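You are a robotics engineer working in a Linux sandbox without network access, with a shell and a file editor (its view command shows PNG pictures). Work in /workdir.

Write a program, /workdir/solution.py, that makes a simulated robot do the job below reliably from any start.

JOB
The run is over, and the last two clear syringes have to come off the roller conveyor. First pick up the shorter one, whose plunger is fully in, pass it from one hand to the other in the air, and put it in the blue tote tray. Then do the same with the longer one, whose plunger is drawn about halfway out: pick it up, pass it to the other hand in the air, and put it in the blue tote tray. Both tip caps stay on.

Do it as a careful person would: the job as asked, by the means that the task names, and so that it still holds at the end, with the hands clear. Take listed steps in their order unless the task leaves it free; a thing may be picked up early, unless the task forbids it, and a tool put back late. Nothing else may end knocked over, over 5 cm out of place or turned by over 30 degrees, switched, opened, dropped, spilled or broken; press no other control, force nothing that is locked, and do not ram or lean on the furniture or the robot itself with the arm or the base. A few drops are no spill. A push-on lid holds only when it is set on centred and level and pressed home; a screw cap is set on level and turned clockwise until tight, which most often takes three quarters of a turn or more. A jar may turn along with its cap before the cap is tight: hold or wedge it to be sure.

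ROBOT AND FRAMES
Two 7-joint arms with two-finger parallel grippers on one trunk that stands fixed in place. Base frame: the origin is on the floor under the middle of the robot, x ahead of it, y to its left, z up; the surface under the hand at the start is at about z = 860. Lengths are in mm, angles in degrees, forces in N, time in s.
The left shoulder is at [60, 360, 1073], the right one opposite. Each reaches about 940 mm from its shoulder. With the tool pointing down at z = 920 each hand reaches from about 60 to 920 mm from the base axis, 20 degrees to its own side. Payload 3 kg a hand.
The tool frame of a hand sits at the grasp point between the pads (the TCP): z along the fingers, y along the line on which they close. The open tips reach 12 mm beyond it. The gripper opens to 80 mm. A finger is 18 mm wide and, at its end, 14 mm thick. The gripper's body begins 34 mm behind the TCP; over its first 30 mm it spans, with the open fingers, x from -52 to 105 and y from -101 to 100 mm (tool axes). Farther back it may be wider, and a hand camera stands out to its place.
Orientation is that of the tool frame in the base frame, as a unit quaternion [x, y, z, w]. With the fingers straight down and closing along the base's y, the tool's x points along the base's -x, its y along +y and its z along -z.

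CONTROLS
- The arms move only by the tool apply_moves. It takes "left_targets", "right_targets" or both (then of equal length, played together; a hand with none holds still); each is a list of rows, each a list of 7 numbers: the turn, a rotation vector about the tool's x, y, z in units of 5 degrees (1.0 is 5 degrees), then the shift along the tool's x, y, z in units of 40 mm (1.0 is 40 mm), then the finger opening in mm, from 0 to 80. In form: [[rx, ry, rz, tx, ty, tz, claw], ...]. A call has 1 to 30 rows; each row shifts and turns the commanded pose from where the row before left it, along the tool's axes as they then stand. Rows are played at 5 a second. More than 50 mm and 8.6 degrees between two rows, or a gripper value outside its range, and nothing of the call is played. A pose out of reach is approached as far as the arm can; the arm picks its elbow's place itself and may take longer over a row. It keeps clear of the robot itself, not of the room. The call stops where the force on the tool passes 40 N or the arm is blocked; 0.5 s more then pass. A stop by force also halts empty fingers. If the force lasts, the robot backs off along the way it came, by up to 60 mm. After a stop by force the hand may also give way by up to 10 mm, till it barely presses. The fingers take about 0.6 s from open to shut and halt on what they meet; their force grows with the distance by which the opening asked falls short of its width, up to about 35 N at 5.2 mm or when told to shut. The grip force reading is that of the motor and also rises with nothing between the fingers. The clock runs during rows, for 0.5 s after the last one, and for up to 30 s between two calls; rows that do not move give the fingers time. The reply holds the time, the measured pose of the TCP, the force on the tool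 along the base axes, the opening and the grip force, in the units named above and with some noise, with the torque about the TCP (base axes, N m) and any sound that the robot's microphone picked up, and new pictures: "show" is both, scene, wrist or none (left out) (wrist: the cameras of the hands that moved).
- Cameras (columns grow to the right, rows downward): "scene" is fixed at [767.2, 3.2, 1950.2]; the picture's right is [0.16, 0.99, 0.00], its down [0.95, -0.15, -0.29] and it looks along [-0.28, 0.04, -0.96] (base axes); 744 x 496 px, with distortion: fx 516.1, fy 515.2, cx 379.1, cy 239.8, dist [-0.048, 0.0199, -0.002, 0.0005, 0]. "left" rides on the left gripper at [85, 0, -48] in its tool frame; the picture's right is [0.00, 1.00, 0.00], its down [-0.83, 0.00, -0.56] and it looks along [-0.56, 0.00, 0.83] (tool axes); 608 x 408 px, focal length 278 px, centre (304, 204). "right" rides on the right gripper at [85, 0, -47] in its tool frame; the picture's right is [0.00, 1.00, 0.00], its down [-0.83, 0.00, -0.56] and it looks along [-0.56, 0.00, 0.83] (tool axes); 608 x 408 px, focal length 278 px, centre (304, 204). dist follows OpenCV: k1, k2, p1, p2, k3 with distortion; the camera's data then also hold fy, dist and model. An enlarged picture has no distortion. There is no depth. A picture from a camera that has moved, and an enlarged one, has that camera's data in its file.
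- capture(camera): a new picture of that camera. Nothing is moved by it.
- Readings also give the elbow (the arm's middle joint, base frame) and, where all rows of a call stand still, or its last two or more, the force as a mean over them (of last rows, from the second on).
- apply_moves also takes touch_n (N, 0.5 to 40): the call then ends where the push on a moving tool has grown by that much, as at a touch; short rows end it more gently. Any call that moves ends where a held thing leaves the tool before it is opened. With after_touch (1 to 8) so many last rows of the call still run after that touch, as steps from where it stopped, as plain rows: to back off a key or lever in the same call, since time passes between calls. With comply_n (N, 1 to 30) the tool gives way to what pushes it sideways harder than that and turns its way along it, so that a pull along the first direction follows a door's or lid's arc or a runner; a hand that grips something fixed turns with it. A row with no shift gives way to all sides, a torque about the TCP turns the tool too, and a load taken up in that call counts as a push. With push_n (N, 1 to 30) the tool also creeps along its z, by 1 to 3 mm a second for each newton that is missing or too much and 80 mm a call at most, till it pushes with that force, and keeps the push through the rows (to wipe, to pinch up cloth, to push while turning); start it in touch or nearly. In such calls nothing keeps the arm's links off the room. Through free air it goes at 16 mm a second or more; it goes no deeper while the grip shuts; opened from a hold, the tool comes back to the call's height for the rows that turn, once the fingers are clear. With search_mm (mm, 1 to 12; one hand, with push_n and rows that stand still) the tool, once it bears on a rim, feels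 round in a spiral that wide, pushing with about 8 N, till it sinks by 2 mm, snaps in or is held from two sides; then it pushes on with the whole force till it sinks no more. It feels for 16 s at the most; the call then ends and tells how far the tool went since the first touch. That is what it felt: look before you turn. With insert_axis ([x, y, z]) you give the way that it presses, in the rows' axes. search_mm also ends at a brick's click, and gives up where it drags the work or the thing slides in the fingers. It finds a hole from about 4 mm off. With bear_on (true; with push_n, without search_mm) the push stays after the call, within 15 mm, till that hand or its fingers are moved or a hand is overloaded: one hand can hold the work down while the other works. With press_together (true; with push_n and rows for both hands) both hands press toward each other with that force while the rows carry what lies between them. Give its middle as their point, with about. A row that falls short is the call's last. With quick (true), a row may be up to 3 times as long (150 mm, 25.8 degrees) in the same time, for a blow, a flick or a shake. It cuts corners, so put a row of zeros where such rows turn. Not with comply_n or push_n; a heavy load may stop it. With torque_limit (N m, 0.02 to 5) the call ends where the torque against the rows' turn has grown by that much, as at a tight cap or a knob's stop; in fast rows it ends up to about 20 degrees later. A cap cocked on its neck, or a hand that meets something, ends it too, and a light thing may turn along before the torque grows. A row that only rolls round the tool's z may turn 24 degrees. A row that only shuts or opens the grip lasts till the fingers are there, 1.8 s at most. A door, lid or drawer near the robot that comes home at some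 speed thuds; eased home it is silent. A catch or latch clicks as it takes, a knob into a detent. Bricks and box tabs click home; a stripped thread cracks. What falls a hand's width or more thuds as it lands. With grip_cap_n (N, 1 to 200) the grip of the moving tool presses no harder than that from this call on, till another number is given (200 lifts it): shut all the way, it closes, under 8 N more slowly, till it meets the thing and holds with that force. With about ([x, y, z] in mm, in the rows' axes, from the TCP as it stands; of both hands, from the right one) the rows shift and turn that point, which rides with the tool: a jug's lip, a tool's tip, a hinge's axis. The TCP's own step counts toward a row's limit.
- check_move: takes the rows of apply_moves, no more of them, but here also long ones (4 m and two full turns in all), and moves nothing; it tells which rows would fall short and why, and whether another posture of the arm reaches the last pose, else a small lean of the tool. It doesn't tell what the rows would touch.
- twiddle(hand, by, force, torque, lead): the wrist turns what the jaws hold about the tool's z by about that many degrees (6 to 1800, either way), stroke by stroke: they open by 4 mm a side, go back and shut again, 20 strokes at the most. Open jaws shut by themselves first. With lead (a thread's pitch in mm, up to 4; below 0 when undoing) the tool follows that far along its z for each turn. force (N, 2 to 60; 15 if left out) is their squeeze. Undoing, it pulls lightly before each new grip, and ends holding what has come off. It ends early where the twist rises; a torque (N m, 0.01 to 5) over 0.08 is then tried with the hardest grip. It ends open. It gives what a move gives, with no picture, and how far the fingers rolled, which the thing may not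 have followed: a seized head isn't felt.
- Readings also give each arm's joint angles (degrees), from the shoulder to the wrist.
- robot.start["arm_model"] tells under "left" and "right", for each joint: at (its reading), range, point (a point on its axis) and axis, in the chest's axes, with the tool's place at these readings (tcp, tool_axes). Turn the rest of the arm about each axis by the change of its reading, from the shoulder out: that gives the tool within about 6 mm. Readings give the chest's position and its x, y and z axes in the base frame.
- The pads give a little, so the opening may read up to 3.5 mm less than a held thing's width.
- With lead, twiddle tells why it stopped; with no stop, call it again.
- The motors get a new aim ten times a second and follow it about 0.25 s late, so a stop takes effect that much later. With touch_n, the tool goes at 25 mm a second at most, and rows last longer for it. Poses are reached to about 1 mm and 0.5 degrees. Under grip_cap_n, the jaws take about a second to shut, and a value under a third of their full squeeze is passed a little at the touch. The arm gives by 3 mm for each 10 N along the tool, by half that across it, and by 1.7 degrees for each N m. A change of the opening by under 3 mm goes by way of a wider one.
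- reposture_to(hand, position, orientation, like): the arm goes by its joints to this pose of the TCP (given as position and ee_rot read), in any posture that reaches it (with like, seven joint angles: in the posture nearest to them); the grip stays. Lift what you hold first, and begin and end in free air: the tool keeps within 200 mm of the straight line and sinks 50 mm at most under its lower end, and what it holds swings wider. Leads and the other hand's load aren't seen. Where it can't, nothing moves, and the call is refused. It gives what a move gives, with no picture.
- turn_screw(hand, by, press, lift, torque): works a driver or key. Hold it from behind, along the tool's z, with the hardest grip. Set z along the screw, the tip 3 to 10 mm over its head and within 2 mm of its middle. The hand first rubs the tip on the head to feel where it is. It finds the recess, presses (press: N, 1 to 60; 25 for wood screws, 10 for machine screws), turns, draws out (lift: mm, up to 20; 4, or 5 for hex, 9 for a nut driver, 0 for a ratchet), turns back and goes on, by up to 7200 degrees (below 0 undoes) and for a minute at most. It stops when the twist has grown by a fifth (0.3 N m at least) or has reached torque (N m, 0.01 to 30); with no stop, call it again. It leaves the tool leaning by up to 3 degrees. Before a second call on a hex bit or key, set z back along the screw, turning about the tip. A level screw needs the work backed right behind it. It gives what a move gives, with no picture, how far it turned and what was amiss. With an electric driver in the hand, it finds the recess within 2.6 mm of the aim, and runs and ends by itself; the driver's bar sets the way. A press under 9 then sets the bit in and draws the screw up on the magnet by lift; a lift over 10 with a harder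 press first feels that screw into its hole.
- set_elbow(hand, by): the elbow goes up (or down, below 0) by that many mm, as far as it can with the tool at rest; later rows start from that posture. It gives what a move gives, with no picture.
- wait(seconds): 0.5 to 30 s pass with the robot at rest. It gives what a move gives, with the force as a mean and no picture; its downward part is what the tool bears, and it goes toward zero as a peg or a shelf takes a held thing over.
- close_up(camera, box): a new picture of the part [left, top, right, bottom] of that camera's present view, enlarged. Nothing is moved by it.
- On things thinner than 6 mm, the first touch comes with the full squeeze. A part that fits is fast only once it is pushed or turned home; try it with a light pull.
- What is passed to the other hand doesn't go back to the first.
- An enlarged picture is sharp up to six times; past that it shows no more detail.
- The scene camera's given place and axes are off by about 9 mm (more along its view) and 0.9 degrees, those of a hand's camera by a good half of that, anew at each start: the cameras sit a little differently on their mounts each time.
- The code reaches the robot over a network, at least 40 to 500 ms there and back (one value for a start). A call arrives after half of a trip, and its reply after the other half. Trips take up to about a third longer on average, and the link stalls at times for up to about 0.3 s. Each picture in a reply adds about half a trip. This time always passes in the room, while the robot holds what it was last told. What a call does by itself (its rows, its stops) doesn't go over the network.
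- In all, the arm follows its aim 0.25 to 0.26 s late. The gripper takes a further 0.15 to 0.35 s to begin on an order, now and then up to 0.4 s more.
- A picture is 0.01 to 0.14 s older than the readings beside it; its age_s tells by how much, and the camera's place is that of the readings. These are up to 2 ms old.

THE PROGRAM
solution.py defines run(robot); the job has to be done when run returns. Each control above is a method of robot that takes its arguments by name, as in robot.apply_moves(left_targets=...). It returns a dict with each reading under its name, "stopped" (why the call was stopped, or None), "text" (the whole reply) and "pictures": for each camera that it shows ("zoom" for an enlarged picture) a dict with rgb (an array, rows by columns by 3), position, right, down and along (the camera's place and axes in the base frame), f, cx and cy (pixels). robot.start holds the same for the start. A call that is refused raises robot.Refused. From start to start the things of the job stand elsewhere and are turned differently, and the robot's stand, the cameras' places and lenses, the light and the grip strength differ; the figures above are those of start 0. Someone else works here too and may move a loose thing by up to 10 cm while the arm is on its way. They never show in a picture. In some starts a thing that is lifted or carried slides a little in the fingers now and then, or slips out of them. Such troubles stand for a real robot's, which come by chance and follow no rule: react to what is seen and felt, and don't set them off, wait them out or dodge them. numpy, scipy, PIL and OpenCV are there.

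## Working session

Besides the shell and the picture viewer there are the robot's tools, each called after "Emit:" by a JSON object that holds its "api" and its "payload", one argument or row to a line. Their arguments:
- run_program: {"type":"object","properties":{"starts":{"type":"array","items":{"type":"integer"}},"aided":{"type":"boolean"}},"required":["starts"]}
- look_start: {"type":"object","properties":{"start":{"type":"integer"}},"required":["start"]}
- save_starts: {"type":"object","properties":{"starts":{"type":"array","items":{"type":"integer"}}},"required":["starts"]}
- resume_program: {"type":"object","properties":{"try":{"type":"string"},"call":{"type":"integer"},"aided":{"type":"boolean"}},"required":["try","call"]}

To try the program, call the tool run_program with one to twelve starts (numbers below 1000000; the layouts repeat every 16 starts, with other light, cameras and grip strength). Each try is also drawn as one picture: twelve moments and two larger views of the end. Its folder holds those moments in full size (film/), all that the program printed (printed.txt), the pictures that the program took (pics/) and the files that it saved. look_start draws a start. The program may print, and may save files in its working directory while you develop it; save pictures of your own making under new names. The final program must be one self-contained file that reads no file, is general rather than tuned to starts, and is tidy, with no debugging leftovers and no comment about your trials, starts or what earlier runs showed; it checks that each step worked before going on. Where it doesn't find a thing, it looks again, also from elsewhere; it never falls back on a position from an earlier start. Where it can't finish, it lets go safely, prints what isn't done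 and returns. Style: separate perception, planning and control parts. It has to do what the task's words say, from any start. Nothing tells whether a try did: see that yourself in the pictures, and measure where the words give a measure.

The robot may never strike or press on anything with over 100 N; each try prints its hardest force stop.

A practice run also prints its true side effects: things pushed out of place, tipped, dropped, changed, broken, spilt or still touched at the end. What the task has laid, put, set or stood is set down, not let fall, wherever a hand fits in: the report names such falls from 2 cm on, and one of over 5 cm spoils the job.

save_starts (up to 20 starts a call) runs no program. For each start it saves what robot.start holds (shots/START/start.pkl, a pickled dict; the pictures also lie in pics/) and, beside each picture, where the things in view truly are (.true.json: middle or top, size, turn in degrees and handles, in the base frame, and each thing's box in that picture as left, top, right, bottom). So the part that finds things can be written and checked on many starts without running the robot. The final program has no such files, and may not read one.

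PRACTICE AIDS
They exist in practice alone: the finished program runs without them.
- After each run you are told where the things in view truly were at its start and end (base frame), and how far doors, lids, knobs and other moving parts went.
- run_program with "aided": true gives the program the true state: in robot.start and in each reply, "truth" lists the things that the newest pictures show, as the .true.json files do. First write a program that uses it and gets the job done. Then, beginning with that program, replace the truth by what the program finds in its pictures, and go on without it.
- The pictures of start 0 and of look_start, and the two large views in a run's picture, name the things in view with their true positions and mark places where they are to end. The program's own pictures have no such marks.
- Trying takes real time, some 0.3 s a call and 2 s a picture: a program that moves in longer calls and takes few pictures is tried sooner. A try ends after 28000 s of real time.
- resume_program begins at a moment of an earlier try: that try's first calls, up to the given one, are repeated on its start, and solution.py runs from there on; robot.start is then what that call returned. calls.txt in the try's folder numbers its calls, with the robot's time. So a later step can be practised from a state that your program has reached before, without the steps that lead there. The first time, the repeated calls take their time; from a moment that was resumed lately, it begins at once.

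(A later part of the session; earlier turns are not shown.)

```bash
cd /workdir; cat src/a_head.py src/b_perception.py
```

```text
"""Take two syringes off a roller conveyor, pass each from hand to hand, and lay them in a blue tray.

Lengths are in mm, angles in degrees, forces in N, and places in the robot's base frame.
The file has four parts: perception, planning, control, and the job that ties them together.
"""
import itertools
from dataclasses import dataclass, replace

import cv2
import numpy as np
from scipy.ndimage import map_coordinates
from scipy.spatial.transform import Rotation

UP = np.array([0.0, 0.0, 1.0])
HANDS = ('left', 'right')
TABLE_Z = 860.0

# The tray: half its length and width at the rim, and the heights of its rim and floor.
TRAY_HALF = np.array([135.0, 95.0])
TRAY_RIM_Z = TABLE_Z + 45.0
TRAY_FLOOR_Z = TABLE_Z + 4.0

# A syringe: stations along its axis, counted from the barrel's middle toward the plunger, and radii.
CAP_END, SHOULDER, STOPPER_IN, FLANGE, THUMB_IN = -84.0, -46.5, -24.5, 57.0, 66.0
CAP_RADIUS, BARREL_RADIUS, FLANGE_RADIUS = 3.7, 8.8, 13.2
DRAWN_OUT = 21.0

# A finger pad in the tool frame: half its width, its two ends along z, and its thickness at front and base.
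PAD_HALF_WIDTH, PAD_BASE, PAD_TIP, PAD_FRONT, PAD_BACK = 8.0, -4.0, 12.0, 9.55, 8.0


def unit(vector):
    return vector / np.linalg.norm(vector, axis=-1, keepdims=True)


def turn(rotation_vector):
    return Rotation.from_rotvec(rotation_vector, degrees=True).as_matrix()


def heading(vector):
    return float(np.degrees(np.arctan2(vector[1], vector[0])))


def flat_distance(a, b):
    return float(np.hypot(a[0] - b[0], a[1] - b[1]))


@dataclass(frozen=True)
class Frame:
    """A place and three axes, which are the matrix's columns."""
    origin: np.ndarray
    axes: np.ndarray

    def to_parent(self, points):
        return self.origin + np.asarray(points, float) @ self.axes.T

    def to_local(self, points):
        return (np.asarray(points, float) - self.origin) @ self.axes

    def carry(self, local):
        return Frame(self.to_parent(local.origin), self.axes @ local.axes)

    def relative(self, other):
        return Frame(self.to_local(other.origin), self.axes.T @ other.axes)

    def varied(self, changes):
        """Origins and axes after each change: a shift and a rotation vector in the frame's own axes."""
        changes = np.atleast_2d(changes)
        return self.to_parent(changes[:, :3]), self.axes @ turn(changes[:, 3:])

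    def changed(self, change):
        origins, axes = self.varied(change)
        return Frame(origins[0], axes[0])


@dataclass(frozen=True)
class Syringe:
    """The frame's x runs from the tip to the plunger; drawn is how far the plunger is out.

    A stray syringe has left its place on the rollers, so it may lie aslant and on any background.
    """
    frame: Frame
    drawn: float
    quality: float
    stray: bool = False

    @property
    def kind(self):
        return 'longer' if self.drawn > DRAWN_OUT else 'shorter'

    def point(self, station):
        return self.frame.to_parent([station, 0.0, 0.0])

    def spine(self):
        return np.linspace(self.point(CAP_END), self.point(THUMB_IN + self.drawn), 20)


@dataclass(frozen=True)
class Tray:
    """The frame sits in the middle of the rim, with x along the long side."""
    frame: Frame
    quality: float

    def room(self, points):
        """The least distance by which the points lie inside the rim, seen from above."""
        return float(np.min(TRAY_HALF - np.abs(self.frame.to_local(points)[..., :2])))


# ---------------------------------------------------------------------------------------------------------------------
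# Perception
# ---------------------------------------------------------------------------------------------------------------------

def tool_frame(reading, hand):
    return Frame(np.array(reading[f'{hand}_position'], float),
                 Rotation.from_quat(reading[f'{hand}_ee_rot']).as_matrix())


def camera_frame(picture):
    axes = np.column_stack([picture['right'], picture['down'], picture['along']])
    return Frame(np.array(picture['position'], float), Rotation.from_matrix(axes).as_matrix())


class View:
    """A picture and its camera. Rows from finger_row on show the camera's own gripper."""

    def __init__(self, picture, frame=None, colour_penalty=1.0):
        self.frame = frame or camera_frame(picture)
        self.focal = np.array([picture['f'], picture.get('fy', picture['f'])], float)
        self.centre = np.array([picture['cx'], picture['cy']], float) - 0.5
        self.distortion = picture.get('dist')
        rgb = np.asarray(picture['rgb'], np.float32)
        self.size = np.array(rgb.shape[1::-1])
        self.finger_row = self.size[1]
        smooth = cv2.GaussianBlur(rgb, (0, 0), 0.6)
        self.whiteness = np.log(np.maximum(smooth.min(axis=2) - colour_penalty * np.ptp(smooth, axis=2), 0.0) + 30.0)
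        red, green, blue = cv2.split(smooth)
        saturation = np.minimum(blue - red, 1.6 * (blue - green)) / (blue + red + 12.0)
        self.blueness = np.clip((saturation - 0.26) / 0.14, 0.0, 1.0)
        self._slopes = {}

    def pixels(self, camera_points):
        depth = camera_points[..., 2:]
        flat = np.where(depth > 1.0, camera_points[..., :2] / np.maximum(depth, 1.0), 5.0)
        if self.distortion is not None:
            k1, k2, p1, p2, _ = self.distortion
            x, y = flat[..., 0], flat[..., 1]
            r2 = np.minimum(x * x + y * y, 2.0)
            gain = 1.0 + k1 * r2 + k2 * r2 * r2
            flat = np.stack([x * gain + 2 * p1 * x * y + p2 * (r2 + 2 * x * x),
                             y * gain + 2 * p2 * x * y + p1 * (r2 + 2 * y * y)], axis=-1)
        return flat * self.focal + self.centre

    def project(self, points):
        return self.pixels(self.frame.to_local(points))

    def shows(self, pixels):
        return np.all((pixels >= 1) & (pixels <= self.size - 2), axis=-1)

    def sample(self, image, pixels):
        return map_coordinates(image, [pixels[..., 1], pixels[..., 0]], order=1, mode='nearest')

    def edge_match(self, pixels, ahead, blur, softness, glow=0.0):
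        """How the picture's slope lies to an outline that runs from each pixel toward the one ahead.

        Gives the slope's part across the outline (1: a clear edge, brighter on the right) and its part along it.
        glow is the number of pixels by which the bright side seems to spread over the dark one.
        """
        if blur not in self._slopes:
            smooth = cv2.GaussianBlur(self.whiteness, (0, 0), blur)
            self._slopes[blur] = [slope * 2.5 * blur for slope in np.gradient(smooth)[::-1]]
        step = ahead - pixels
        dx, dy = np.moveaxis(step, -1, 0) / (np.linalg.norm(step, axis=-1) + 1e-9)
        places = pixels + np.stack([glow * dy, -glow * dx], axis=-1)
        gx, gy = (self.sample(slope, places) for slope in self._slopes[blur])
        scale = self.shows(pixels) / np.sqrt(gx * gx + gy * gy + softness ** 2)
        return (gy * dx - gx * dy) * scale, (gx * dx + gy * dy) * scale

    def top_view(self, image, middle, half, pitch):
        """The image spread over the level plane through middle, with each cell's place and whether it is seen."""
        offsets = np.arange(-half, half + pitch / 2, pitch)
        x, y = np.meshgrid(offsets, offsets)
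        places = middle + np.dstack([x, y, np.zeros_like(x)])
        pixels = self.project(places).astype(np.float32)
        seen = self.shows(pixels) & (pixels[..., 1] < self.finger_row)
        return cv2.remap(image, pixels, None, cv2.INTER_LINEAR, borderMode=cv2.BORDER_REPLICATE), places, seen

    def aim(self, height):
        """Where the middle of the picture meets a level plane, and how far around that the picture reaches."""
        along = self.frame.axes[:, 2]
        distance = (self.frame.origin[2] - height) / max(-along[2], 0.5)
        middle = self.frame.origin + along * distance
        return np.array([middle[0], middle[1], height]), float(np.clip(1.3 * distance, 200.0, 750.0))


def grid(*ranges):
    return np.array(list(itertools.product(*ranges)), float)


def climb(score, start, steps, halvings=4):
    """Walk uphill from start on a score that takes many parameter rows at once; a step of 0 locks a parameter."""
    best = np.array(start, float)
    moves = grid(*[(0.0, -step, step) if step else (0.0,) for step in steps])
    moves = moves[np.count_nonzero(moves, axis=1) <= 3]
    for _ in range(halvings):
        for _ in range(12):
            scores = score(best + moves)
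            choice = int(np.argmax(scores))
            if choice == 0:
                break
            best = best + moves[choice]
        moves = moves / 2
    return best, float(scores[choice])


def stroke(start, end, count, weight):
    """Rows of point, direction and weight along a straight edge."""
    start, end = np.array(start, float), np.array(end, float)
    share = (np.arange(count)[:, None] + 0.5) / count
    return np.column_stack([start + share * (end - start), np.tile([*unit(end - start), weight], (count, 1))])


def mirrored(edges):
    """The edges together with their mirror image in y, which keeps the same side on its right."""
    return np.vstack([edges, edges * [1, -1, 1, -1, 1, -1, 1]])


def pad_edges(gap):
    """The outline of the dark finger pads in the tool frame, with the brighter side on its right."""
    x, inner = PAD_HALF_WIDTH, gap / 2 + 1.5
    front, back = gap / 2 + PAD_FRONT, gap / 2 + PAD_BACK
    return mirrored(np.vstack([stroke((x, front, PAD_BASE), (x, front, PAD_TIP), 10, 1.0),
                               stroke((-x, back, PAD_BASE), (x, back, PAD_BASE), 8, 1.0),
                               stroke((x, front, PAD_TIP), (x, inner, PAD_TIP), 5, 0.6),
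                               stroke((-x, inner, PAD_BASE), (-x, back, PAD_BASE), 5, 0.6)]))


def calibrate_camera(readings, hand):
    """The change that takes a hand camera's given frame to its true one, found from where it sees its own pads."""
    shots = []
    for reading in readings:
        picture = reading['pictures'][hand]
        mount = tool_frame(reading, hand).relative(camera_frame(picture))
        shots.append((View(picture, mount, colour_penalty=0.0), pad_edges(reading[f'{hand}_finger_gap'])))

    def score(changes, blur):
        total = 0.0
        for view, edges in shots:
            origins, axes = view.frame.varied(changes)
            points = (edges[:, :3] - origins[:, None]) @ axes
            across, _ = view.edge_match(view.pixels(points), view.pixels(points + 0.1 * edges[:, 3:6] @ axes), blur, 0.5)
            total = total + across @ edges[:, 6] / edges[:, 6].sum()
        return total / len(shots) - 0.01 * np.sum(changes[:, 3:] ** 2, axis=1)

    sideways = np.arange(-15, 15.1, 1.5)
    changes = grid(sideways, sideways, np.arange(-27, 27.1, 3), [0], [0], [0])
    starts = changes[np.argsort(-score(changes, 2.5))[:3]]
    rough = max((climb(lambda c: score(c, 2.5), start, (1, 1, 2, 0, 0, 0), 2) for start in starts), key=lambda f: f[1])
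    return climb(lambda c: score(c, 0.9), rough[0], (0.4, 0.4, 0.8, 0, 0, 0.4))


def hand_view(reading, hand, correction):
    picture = reading['pictures'][hand]
    view = View(picture, camera_frame(picture).changed(correction))
    view.finger_row = view.project(tool_frame(reading, hand).to_parent([PAD_HALF_WIDTH, 0.0, PAD_TIP]))[1] - 3
    return view


def arc(station, radius, angles, weight):
    """Rows of point, direction and weight on a circle round the syringe's axis."""
    a = np.radians(angles)
    zero = np.zeros_like(a)
    return np.column_stack([zero + station, radius * np.cos(a), radius * np.sin(a),
                            zero, -np.sin(a), np.cos(a), zero + weight])


# A syringe's outline, with x along its axis and z toward the camera. The sides have the syringe on their right.
SYRINGE_SIDES = mirrored(np.vstack([
    stroke((-37, BARREL_RADIUS, 0), (47, BARREL_RADIUS, 0), 20, 1.0),
    stroke((SHOULDER + 1, 7.3, 0), (-39, 8.2, 0), 2, 1.0),
    stroke((SHOULDER - 0.5, 4.5, 0), (SHOULDER + 0.5, 6.7, 0), 2, 2.0)]))
SYRINGE_MARKS = mirrored(np.vstack([
    stroke((CAP_END + 5, CAP_RADIUS - 0.6, 0), (SHOULDER - 3, CAP_RADIUS + 0.4, 0), 8, 1.0),
    stroke((CAP_END, 0, 0), (CAP_END, 2, 0), 1, 2.0),
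    arc(FLANGE, FLANGE_RADIUS, [-36, -24, -12, 0, 12, 24, 36], 1.0)]))
SYRINGE_EDGES = np.vstack([SYRINGE_SIDES, SYRINGE_MARKS])
SYRINGE_WEIGHTS = SYRINGE_EDGES[:, 6] / SYRINGE_EDGES[:, 6].sum()
IS_SIDE = np.arange(len(SYRINGE_EDGES)) < len(SYRINGE_SIDES)
GLOW = 0.6
SHOULDER_POINTS = np.flatnonzero(np.abs(SYRINGE_EDGES[:, 0] - SHOULDER) < 1).reshape(2, -1)


def facing(view, origins, axes):
    """Syringe axes rolled so that z points toward the camera."""
    along = axes[..., 0]
    side = unit(np.cross(view.frame.origin - origins, along))
    return np.stack([along, side, np.cross(along, side)], axis=-1)


def outline_match(view, frame, changes, blur, bright):
    """For each change of the frame, how well each outline point fits, and whether it is in the picture.

    With bright, the barrel has to be lighter than what lies behind it.
    """
    origins, axes = frame.varied(changes)
    to_base = facing(view, origins, axes).transpose(0, 2, 1)
    points = origins[:, None] + SYRINGE_EDGES[:, :3] @ to_base
    pixels = view.project(points)
    ahead = view.project(points + 0.1 * SYRINGE_EDGES[:, 3:6] @ to_base)
    across, along = view.edge_match(pixels, ahead, blur, 0.25 if bright else 0.08, GLOW * bright * IS_SIDE)
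    return np.where(bright & IS_SIDE, across, across ** 2 - along ** 2), view.shows(pixels)


def plunger_travel(view, frame):
    """How far the plunger is out, from where its dark stopper sits in the barrel, and how much darker that is."""
    stations = np.arange(-46.0, 56.0)
    barrel = Frame(frame.origin, facing(view, frame.origin, frame.axes))
    pixels = view.project(barrel.to_parent(grid(stations, np.linspace(-6, 6, 9), [0])))
    profile = np.median(view.sample(view.whiteness, pixels).reshape(len(stations), -1), axis=1)

    def level(start, end):
        return profile[(stations >= start) & (stations <= end)].mean()

    travels = np.arange(-2.0, 56.0)
    contrasts = [min(level(at - 19, at - 12), level(at + 11, at + 19)) - level(at - 9, at + 9)
                 for at in STOPPER_IN + travels]
    best = int(np.argmax(contrasts))
    return max(float(travels[best]), 0.0), float(contrasts[best])


def fit_outline(view, frame, trials, steps, leeway, bright=True):
    """The syringe frame that fits best near the given one, and how well it fits.

    trials are the changes tried first, steps those of the refinement, and leeway says what change is unremarkable.
    """
    def score(changes, blur):
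        match, _ = outline_match(view, frame, changes, blur, bright)
        return match @ SYRINGE_WEIGHTS - 0.01 * np.sum((changes / leeway) ** 2, axis=1)

    pixels_per_mm = view.focal[0] / max(view.frame.to_local(frame.origin)[2], 50.0)
    coarse, fine = (round(float(np.clip(mm * pixels_per_mm, 0.7, 3.0)), 1) for mm in (1.3, 0.4))
    change = trials[np.argmax(score(trials, coarse))]
    change, _ = climb(lambda c: score(c, coarse), change, steps, 1)
    change, _ = climb(lambda c: score(c, fine), change, np.array(steps) / 2, 3)
    (match,), (seen,) = outline_match(view, frame, change, fine, bright)
    shoulder = match[SHOULDER_POINTS].mean(axis=1).min()
    quality = match @ SYRINGE_WEIGHTS / max(seen @ SYRINGE_WEIGHTS, 0.7) * np.clip(shoulder / 0.6, 0.3, 1.0)
    return frame.changed(change), float(quality)


def fit_syringe(view, *search):
    frame, quality = fit_outline(view, *search)
    drawn, stopper = plunger_travel(view, frame)
    return Syringe(frame, drawn, quality * float(np.clip(stopper / 0.08, 0.5, 1.0)))


def light_bars(view, brightness, height, count):
    """Frames of the most barrel-like light strips that an image of this view shows on a level plane."""
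    middle, half = view.aim(height)
    pitch = 2.0
    image, places, seen = view.top_view(brightness, middle, half, pitch)
    size = image.shape[0]
    pivot = ((size - 1) / 2, (size - 1) / 2)
    best, best_angle = np.zeros_like(image), np.zeros_like(image)
    for angle in np.arange(0.0, 180.0, 6.0):
        spin = cv2.getRotationMatrix2D(pivot, angle, 1.0)
        level = cv2.warpAffine(image, spin, (size, size), borderMode=cv2.BORDER_REPLICATE)
        strip = cv2.blur(level, (13, 7))
        piece = (strip - np.maximum(np.roll(strip, 9, axis=0), np.roll(strip, -9, axis=0))) / (strip + 100.0)
        pieces = np.stack([np.roll(piece, shift, axis=1) for shift in (-13, 0, 13)])
        bar = (pieces.min(axis=0) + pieces.mean(axis=0)) / 2 * cv2.warpAffine(seen.astype(np.float32), spin, (size, size))
        bar -= 0.7 * np.maximum(np.maximum(np.roll(bar, 65, axis=1), np.roll(bar, -65, axis=1)), 0.0)
        bar = cv2.warpAffine(bar, spin, (size, size), flags=cv2.INTER_LINEAR | cv2.WARP_INVERSE_MAP)
        best_angle[bar > best] = angle
        best = np.maximum(best, bar)
    frames = []
    while len(frames) < count and best.max() > 0.02:
        cell = np.unravel_index(np.argmax(best), best.shape)
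        frames.append(Frame(places[cell], turn([0, 0, best_angle[cell]])))
        best[np.all(np.abs(frames[-1].to_local(places)) < [45, 14, 1], axis=-1)] = 0.0
    return frames


def find_syringes(view, height, count=10):
    """The syringes that lie at about this height, the clearest first."""
    trials = grid(np.arange(-10, 11, 2.5), [-2, 0, 2], [0], [0], [0], [-3, 0, 3])
    starts = grid([-22, 0, 22], [0], [0], [0], [0], [0, 180])
    found = [fit_syringe(view, bar.changed(start), trials, (1.5, 1, 2, 0, 0, 1), np.array([40, 20, 15, 1, 1, 20]))
             for bar in light_bars(view, np.exp(view.whiteness), height, count) for start in starts]
    return distinct([syringe for syringe in found if syringe.quality > 0.3])


def distinct(syringes):
    kept = []
    for syringe in sorted(syringes, key=lambda s: -s.quality):
        if not any(np.all(np.abs(other.frame.to_local(syringe.frame.origin)[:2]) < [90, 14]) for other in kept):
            kept.append(syringe)
    return kept


def find_changes(before, after, height):
    """Places where a syringe may have come to lie between two pictures from the same camera."""
    change = after.whiteness - before.whiteness
    bars = light_bars(after, 300.0 * np.abs(change - np.median(change)), height, 5)
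    return [Syringe(bar, 0.0, 0.0, stray=True) for bar in bars]


def refit_stray(view, syringe):
    """The best fit near a stray syringe, with any slant and either end first."""
    level = Frame(syringe.frame.origin, turn([0, 0, heading(syringe.frame.axes[:, 0])]))
    starts = [level.changed([shift, 0, 0, 0, 0, flip]).changed([0, 0, 0, 0, slant, 0])
              for shift, flip, slant in grid([-24, 0, 24], [0, 180], [-12, 0, 12])]
    trials = grid(np.arange(-10, 11, 4), np.arange(-14, 15, 2), [-10, 0, 10], [0], [0], [-4, 0, 4])
    fits = [fit_syringe(view, start, trials, (1.5, 1, 2, 0, 2, 1), np.array([30, 20, 15, 1, 12, 12]), bright)
            for start in starts for bright in (True, False)]
    return replace(max(fits, key=lambda fit: fit.quality), stray=True)


def refit_lying(view, syringe):
    """The same syringe in a closer picture."""
    if syringe.stray:
        return refit_stray(view, syringe)
    trials = grid(np.arange(-12, 13, 2), np.arange(-6, 7, 1.5), [-8, -4, 0, 4, 8], [0], [0], [-3, 0, 3])
    return fit_syringe(view, syringe.frame, trials, (1, 0.7, 1.5, 0, 1, 0.8), np.array([20, 12, 8, 1, 2.5, 8]))


def refit_held(view, tool, held):
    """A held syringe's frame in the tool's. It may have slid along the pads or tilted, but not gone sideways."""
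    trials = grid(np.arange(-8, 9, 2), [0], np.arange(-10, 7, 2), [0], np.arange(-12, 13, 3), [0])
    frame, quality = fit_outline(view, tool.carry(held), trials, (1, 0.4, 1, 0, 1, 0.4), np.array([5, 1, 5, 1, 6, 1]))
    return tool.relative(frame) if quality > 0.45 else held


def cap_is_on(view, syringe):
    (match,), _ = outline_match(view, syringe.frame, np.zeros(6), 0.8, False)
    return match[SYRINGE_EDGES[:, 0] < SHOULDER - 15.0].mean() > 0.25


def tray_outline_score(view, frame, changes, band):
    """For each change of the tray's frame: the share of its outline that is blue inside only, and the share in view."""
    side = np.linspace(-0.85, 0.85, 14)
    ones = np.ones_like(side)
    rim = np.vstack([np.column_stack([sign * ones, side]) for sign in (-1, 1)]
                    + [np.column_stack([side, sign * ones]) for sign in (-1, 1)])
    outward = np.trunc(rim)
    origins, axes = frame.varied(changes)

    def blue(offset, drop):
        local = np.column_stack([rim * TRAY_HALF + outward * offset, np.full(len(rim), -drop)])
        pixels = view.project(origins[:, None] + local @ axes.transpose(0, 2, 1))
        return view.sample(view.blueness, pixels), view.shows(pixels)

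    total = 0.0
    for offset in (band / 3, band):
        (inside, seen), (beside, seen_beside) = blue(-offset, 0.0), blue(offset, 0.0)
        beside_foot, _ = blue(offset - 6.0, TRAY_RIM_Z - TABLE_Z)
        total = total + np.mean((inside - np.minimum(beside, beside_foot)) * seen * seen_beside, axis=1)
    return total / 2, np.mean(seen * seen_beside, axis=1)


def tray_is_at(view, tray):
    (match,), (share,) = tray_outline_score(view, tray.frame, np.zeros(6), 18.0)
    return match >= 0.45 * share


def fit_tray(view, frame):
    change = np.zeros(6)
    for band in (20.0, 6.0):
        change, quality = climb(lambda c: tray_outline_score(view, frame, c, band)[0] - 1e-5 * np.sum(c ** 2, 1),
                                change, np.array([1, 1, 0, 0, 0, 0.4]) * band / 2.5, 3)
    return Tray(frame.changed(change), quality)


def find_tray(view):
    """The best match for the tray in the picture, or None."""
    middle, half = view.aim(TRAY_RIM_Z)
    pitch = 6.0
    image, places, seen = view.top_view(view.blueness, middle, half + 100.0, pitch)
    image = (image - 0.3) * seen
    offsets = np.arange(-33, 34) * pitch
    cells = np.dstack(np.meshgrid(offsets, offsets))
    fits = []
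    for angle in np.arange(0.0, 180.0, 6.0):
        axes = turn([0, 0, angle])
        depth = np.min(TRAY_HALF - np.abs(cells @ axes[:2, :2]), axis=-1)
        kernel = (depth > 0).astype(np.float32) - ((depth <= 0) & (depth > -24))
        response = cv2.filter2D(image.astype(np.float32), -1, kernel, borderType=cv2.BORDER_CONSTANT)
        cell = np.unravel_index(np.argmax(response), response.shape)
        fits.append((response[cell], Frame(places[cell], axes)))
    fits.sort(key=lambda fit: -fit[0])
    tray = max((fit_tray(view, frame) for _, frame in fits[:4]), key=lambda t: t.quality)
    return tray if tray.quality > 0.3 else None
```

```bash
cd /workdir; cat src/c_planning.py src/d_control.py
```

```text
# ---------------------------------------------------------------------------------------------------------------------
# Planning
# ---------------------------------------------------------------------------------------------------------------------

FINGERS_DOWN = np.diag([-1.0, 1.0, -1.0])
SIDE = {'left': 1.0, 'right': -1.0}
OTHER = {'left': 'right', 'right': 'left'}
WRIST_MIDDLE, WRIST_SWING = -45.0, 135.0

NOSE_GRIP, REAR_GRIP = -12.0, 22.0      # the two stations on the barrel where the hands take hold
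GRIP_DEPTH = -1.5                       # the barrel's axis along the tool's z in a deep grip
ROLLER_PITCH = 31.75
PICK_OPENING, PASS_OPENING, LAY_OPENING = 34.0, 45.0, 28.0
FINGER_THICKNESS = 14.0
WALL_LEAN = 10.0                        # how far the tray's floor ends inside its rim
CARRY_Z, PASS_Z, LOOK_Z, PARK_Z = 985.0, 1085.0, 1080.0, 1190.0
SLOT_OFFSET = 28.0


def pose(position, yaw=0.0, roll=0.0, pitch=0.0):
    """A tool pose; with all angles 0 the fingers point down and the camera is on the robot's side."""
    spin = Rotation.from_euler('ZYX', [yaw, pitch, roll], degrees=True).as_matrix()
    return Frame(np.array(position, float), spin @ FINGERS_DOWN)


def at_height(frame, height):
    return Frame(np.array([frame.origin[0], frame.origin[1], height]), frame.axes)


def shifted(frame, shift):
    return Frame(frame.origin + shift, frame.axes)


def shoulder_of(hand):
    return np.array([60.0, 360.0 * SIDE[hand], 1073.0])


def bearing_of(hand, position):
    return heading(position - shoulder_of(hand))


def wrist_angle(hand, position, yaw):
    """The last joint's angle for this yaw at this place, with the elbow up."""
    return (SIDE[hand] * (yaw - bearing_of(hand, position)) - WRIST_MIDDLE + 180.0) % 360.0 - 180.0 + WRIST_MIDDLE


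def angles_of(hand, tool):
    """Yaw, roll and pitch of a tool pose, with the yaw counted so that it does not jump within the wrist's range."""
    yaw, pitch, roll = Rotation.from_matrix(tool.axes @ FINGERS_DOWN).as_euler('ZYX', degrees=True)
    return np.array([bearing_of(hand, tool.origin) + SIDE[hand] * wrist_angle(hand, tool.origin, yaw), roll, pitch])


def row_count(hand, start, goal, pace):
    swing = np.linalg.norm(angles_of(hand, goal) - angles_of(hand, start))
    return max(1, int(np.ceil(max(np.linalg.norm(goal.origin - start.origin) / pace, swing / 6.5))))


def rows_between(hand, start, goal, count, opening):
    """Rows for apply_moves that lead straight from one pose to another."""
    places = np.linspace(start.origin, goal.origin, count + 1)
    angles = np.linspace(angles_of(hand, start), angles_of(hand, goal), count + 1)
    poses = [pose(place, *angle) for place, angle in zip(places, angles)]
    steps = [before.relative(after) for before, after in zip(poses, poses[1:])]
    return [[*(Rotation.from_matrix(step.axes).as_rotvec(degrees=True) / 5.0).tolist(),
             *(step.origin / 40.0).tolist(), float(opening)] for step in steps]


def parking_pose(hand):
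    return pose([400.0, 500.0 * SIDE[hand], PARK_Z])


def points_down(tool):
    return tool.axes[2, 2] < -0.7


def easy_joints(hand, tool):
    """Roughly the posture that reaches a pose from above, with the elbow up."""
    wrist = wrist_angle(hand, tool.origin, float(angles_of(hand, tool)[0]))
    return [-SIDE[hand] * bearing_of(hand, tool.origin), 0.0, 0.0, 120.0, 0.0, 70.0, wrist]


def search_poses(near):
    """Hands and poses from which to look over all that is in reach, those closest to a given place first."""
    views = []
    for hand in ('right', 'left'):
        for bearing, radius in ((0, 470), (45, 400), (-40, 450), (85, 360), (-20, 600), (-55, 330)):
            yaw = bearing * SIDE[hand]
            outward = turn([0, 0, yaw])[:, 0]
            place = shoulder_of(hand) + outward * radius
            distance = 0.0 if near is None else flat_distance(place + outward * 110.0, near)
            views.append((distance, hand, at_height(pose(place, yaw), 1170.0)))
    return [view[1:] for view in sorted(views, key=lambda view: view[0])]


def within_reach(hand, point):
    return flat_distance(point, shoulder_of(hand)) < 790.0


def grasp_pose(hand, syringe, station):
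    """Fingers down across the barrel, the camera on the tip's side unless the wrist cannot turn that far."""
    yaw = heading(syringe.frame.axes[:, 0])
    reachable = abs(wrist_angle(hand, syringe.frame.origin, yaw) - WRIST_MIDDLE) < WRIST_SWING
    return pose(syringe.point(station), yaw if reachable else yaw + 180.0)


def hover_pose(hand, syringe):
    """A pose above the syringe from which the hand's camera sees all of it."""
    middle = grasp_pose(hand, syringe, 5.0)
    return shifted(middle, middle.axes[:, 0] * 18.0 + UP * 135.0)


def finger_outline(opening):
    """Points that cover both fingers, in the tool frame."""
    return grid([-9, 9], np.outer([-1, 1], opening / 2 + np.linspace(0, FINGER_THICKNESS, 3)).ravel(), [0])


def flat_gap(points, syringes):
    """How far the points are from the nearest syringe's axis, seen from above."""
    return min((np.linalg.norm(points[:, None, :2] - syringe.spine()[:, :2], axis=-1).min() for syringe in syringes),
               default=np.inf)


def free_stations(hand, syringe, tray, beside):
    """The stations at which the open fingers keep off the tray's walls and the other syringes, the best first."""
    def is_free(station):
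        fingers = grasp_pose(hand, syringe, station).to_parent(finger_outline(PICK_OPENING))
        off_walls = tray.room(fingers) > WALL_LEAN or max(map(tray.room, fingers)) < 0.0
        return off_walls and flat_gap(fingers, beside) > BARREL_RADIUS

    stations = [REAR_GRIP, NOSE_GRIP, REAR_GRIP + 18.0, NOSE_GRIP - 16.0]
    camera_at_plunger = grasp_pose(hand, syringe, 0.0).axes[:, 0] @ syringe.frame.axes[:, 0] > 0
    return list(filter(is_free, [NOSE_GRIP, REAR_GRIP, *stations[2:]] if camera_at_plunger else stations))


def grip_station(held):
    """The station of a held syringe that lies between the pads."""
    return float(-held.origin[0] / held.axes[0, 0])


def pass_point(tray):
    x, y, _ = tray.frame.origin
    return np.array([np.clip(x, 430.0, 600.0), np.clip(y, -200.0, 200.0), PASS_Z])


def carry_route(tool, tray, conveyor):
    """Poses that lead to the tray. From the conveyor they follow it as far as the table, so as not to cross the gap."""
    route = []
    if conveyor is not None:
        way = tray.frame.origin - tool.origin
        along, inward = (axis * np.sign(way @ axis) for axis in (conveyor, np.cross(UP, conveyor)))
        route.append(at_height(shifted(tool, along * max(way @ along - 50.0, 0.0) + inward * 20.0), CARRY_Z))
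    return route + [at_height(pose(pass_point(tray)), CARRY_Z)]


def offer_pose(giver, tray):
    return pose(pass_point(tray) + [17.0, 0.0, 0.0], roll=-90.0 * SIDE[giver])


def take_pose(giver_tool, held):
    """The pose in which the other hand faces the giver and has the free part of the barrel between its pads."""
    station = grip_station(held)
    station += (REAR_GRIP - NOSE_GRIP) * (1.0 if station < (NOSE_GRIP + REAR_GRIP) / 2 else -1.0)
    x, _, z = held.to_parent([station, 0.0, 0.0])
    tilt = np.clip(np.degrees(np.arctan(held.axes[2, 0] / held.axes[0, 0])), -10.0, 10.0)
    local = Frame(np.array([x, 0.0, z + GRIP_DEPTH]), turn([0, -tilt, 0]) @ turn([180, 0, 0]))
    return giver_tool.carry(local)


def upright(held):
    """The same held frame, rolled about the syringe's axis so that its z points back along the fingers."""
    along = held.axes[:, 0]
    side = unit(np.cross([0.0, 0.0, -1.0], along))
    return Frame(held.origin, np.column_stack([along, side, np.cross(along, side)]))


def tray_yaw(hand, tray):
    """The tool yaw along the tray's long side that is easier on the wrist."""
    yaw = heading(tray.frame.axes[:, 0])
    return min((yaw, yaw + 180.0), key=lambda y: abs(wrist_angle(hand, tray.frame.origin, y)))


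def tray_look_pose(hand, tray, beside):
    """A pose that shows the whole tray, off to one side so that a held syringe does not hide those in it."""
    middle = at_height(pose(tray.frame.origin, tray_yaw(hand, tray)), LOOK_Z)
    taken = sum(middle.to_local(syringe.frame.origin)[1] for syringe in beside)
    return Frame(middle.to_parent([55.0, -45.0 * np.sign(taken), 0.0]), middle.axes)


def slot_pose(hand, tray, carried, beside):
    """The tool pose that lays the carried syringe along the tray, clear of the walls and of the syringes in it."""
    middle = pose(tray.frame.origin, tray_yaw(hand, tray))
    spine = carried.spine()

    def merit(offset):
        tool = Frame(middle.to_parent([offset[0] - spine[:, 0].mean(), offset[1], 0.0]), middle.axes)
        axis, fingers = tool.to_parent(spine), tool.to_parent(finger_outline(LAY_OPENING))
        margins = [12.0, tray.room(axis) - WALL_LEAN - FLANGE_RADIUS, tray.room(fingers) - 24.0,
                   flat_gap(axis, beside) - 2 * FLANGE_RADIUS, flat_gap(fingers, beside) - FLANGE_RADIUS]
        return min(margins) - 0.02 * abs(offset[0]) - 0.05 * abs(abs(offset[1]) - SLOT_OFFSET), tool

    offsets = grid(np.arange(-32, 33, 8), np.arange(-44, 45, 4))
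    return at_height(max(map(merit, offsets), key=lambda option: option[0])[1], TRAY_FLOOR_Z + PAD_TIP)


# ---------------------------------------------------------------------------------------------------------------------
# Control
# ---------------------------------------------------------------------------------------------------------------------

LIGHT_GRIP, FULL_GRIP = 4.0, 200.0


class Setback(Exception):
    """A step failed, and the syringe has to be looked for again."""


class Stuck(Exception):
    """A step failed, and there is no other way to try."""


class Arms:
    """Moves the two arms and checks every move against the readings."""

    def __init__(self, robot):
        self.robot = robot
        self.reading = robot.start
        self.opening = {hand: self.gap(hand) for hand in HANDS}
        self.holding = set()

    def tool(self, hand):
        return tool_frame(self.reading, hand)

    def gap(self, hand):
        return float(np.clip(self.reading[f'{hand}_finger_gap'], 0.0, 80.0))

    def has_barrel(self, hand):
        return 13.0 < self.gap(hand) < 21.0

    def still(self, hand, count):
        return [[0.0] * 6 + [self.opening[hand]]] * count

    def play(self, rows, show=None, **options):
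        """Play rows for one or both hands, and give the reason if they were stopped."""
        total = len(next(iter(rows.values())))
        for first in range(0, total, 30):
            if show and first + 30 >= total:
                options['show'] = show
            targets = {f'{hand}_targets': part[first:first + 30] for hand, part in rows.items()}
            self.reading = self.robot.apply_moves(**targets, **options)
            self.check_hold()
            if self.reading['stopped']:
                break
        return self.reading['stopped']

    def check_hold(self):
        gone = 'left the tool' in (self.reading['stopped'] or '') and len(self.holding) == 1
        lost = {hand for hand in self.holding if gone or self.gap(hand) < 13.0}
        self.holding -= lost
        if lost and not self.holding:
            raise Setback(f'it slipped out of the {lost.pop()} hand')

    def glide(self, goals, pace, settle=0, **options):
        count = max(row_count(hand, self.tool(hand), goal, pace) for hand, goal in goals.items())
        return self.play({hand: rows_between(hand, self.tool(hand), goal, count, self.opening[hand])
                          + self.still(hand, settle) for hand, goal in goals.items()}, **options)

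    def is_at(self, hand, goal, tolerance):
        error = goal.relative(self.tool(hand))
        twist = np.degrees(Rotation.from_matrix(error.axes).magnitude())
        return np.linalg.norm(error.origin) <= tolerance and twist <= 1.0 + tolerance / 3

    def move(self, hand, goal, pace=35.0, tolerance=6.0):
        """Go straight to a pose in free air; try again, and then from a fresh posture, where the hand falls short."""
        for attempt in range(3):
            if attempt:
                self.raise_elbow(hand)
            stopped = self.glide({hand: goal}, pace)
            if self.is_at(hand, goal, tolerance):
                return
            if stopped and 'force' in stopped:
                raise Setback(f'the {hand} hand met something on its way')
        if not self.is_at(hand, goal, max(tolerance, 4.0)):
            raise Setback(f'the {hand} hand could not reach {goal.origin.round()}')

    def reposture(self, hand, goal):
        """Go by the joints to a pose in free air, ending with the elbow up, and tell whether that was allowed."""
        try:
            self.reading = self.robot.reposture_to(hand=hand, position=goal.origin.tolist(),
                                                   orientation=Rotation.from_matrix(goal.axes).as_quat().tolist(),
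                                                   like=easy_joints(hand, goal))
        except self.robot.Refused:
            return False
        self.check_hold()
        return True

    def raise_elbow(self, hand):
        """Undo the sideways drift of the elbow, so that it stays clear of the room."""
        tool = self.tool(hand)
        if points_down(tool) and tool.origin[2] > CARRY_Z - 10.0 and abs(self.reading[f'{hand}_joint angles'][2]) > 10.0:
            self.reposture(hand, tool)

    def rise(self, hand, height, pace=15.0):
        if self.tool(hand).origin[2] < height - 5.0:
            self.glide({hand: at_height(self.tool(hand), height)}, pace)

    def draw_back(self, hand):
        tool = self.tool(hand)
        self.glide({hand: shifted(tool, tool.axes[:, 2] * -140.0)}, 20.0)

    def travel(self, hand, goal):
        """Bring an empty hand to a pose by way of a safe height. It may fall short."""
        self.rise(hand, min(goal.origin[2], LOOK_Z), 25.0)
        if goal.origin[2] < LOOK_Z or not self.reposture(hand, goal):
            self.glide({hand: goal}, 40.0)
        self.raise_elbow(hand)

    def park(self, hand):
        if not self.is_at(hand, parking_pose(hand), 30.0):
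            self.travel(hand, parking_pose(hand))

    def feel_down(self, hand, goal, pace=1.0, force=2.0):
        """Go slowly toward a pose, and tell whether something was touched on the way."""
        return bool(self.glide({hand: goal}, pace, touch_n=force))

    def close(self, hand, force):
        """Shut the fingers, and tell whether they hold a barrel."""
        self.opening[hand] = 0.0
        self.play({hand: self.still(hand, 3)}, grip_cap_n=force)
        if self.gap(hand) >= 21.0:
            self.play({hand: self.still(hand, 5)})
        if self.has_barrel(hand):
            self.holding.add(hand)
        return self.has_barrel(hand)

    def open(self, hand, opening):
        self.holding.discard(hand)
        self.opening[hand] = opening
        for _ in range(3):
            self.play({hand: self.still(hand, 3)})
            if self.gap(hand) > opening - 4.0:
                return

    def picture(self, *hands):
        """A reading with new pictures from these hands, taken at rest."""
        self.play({hand: self.still(hand, 1) for hand in hands}, show='wrist')
        return self.reading
```

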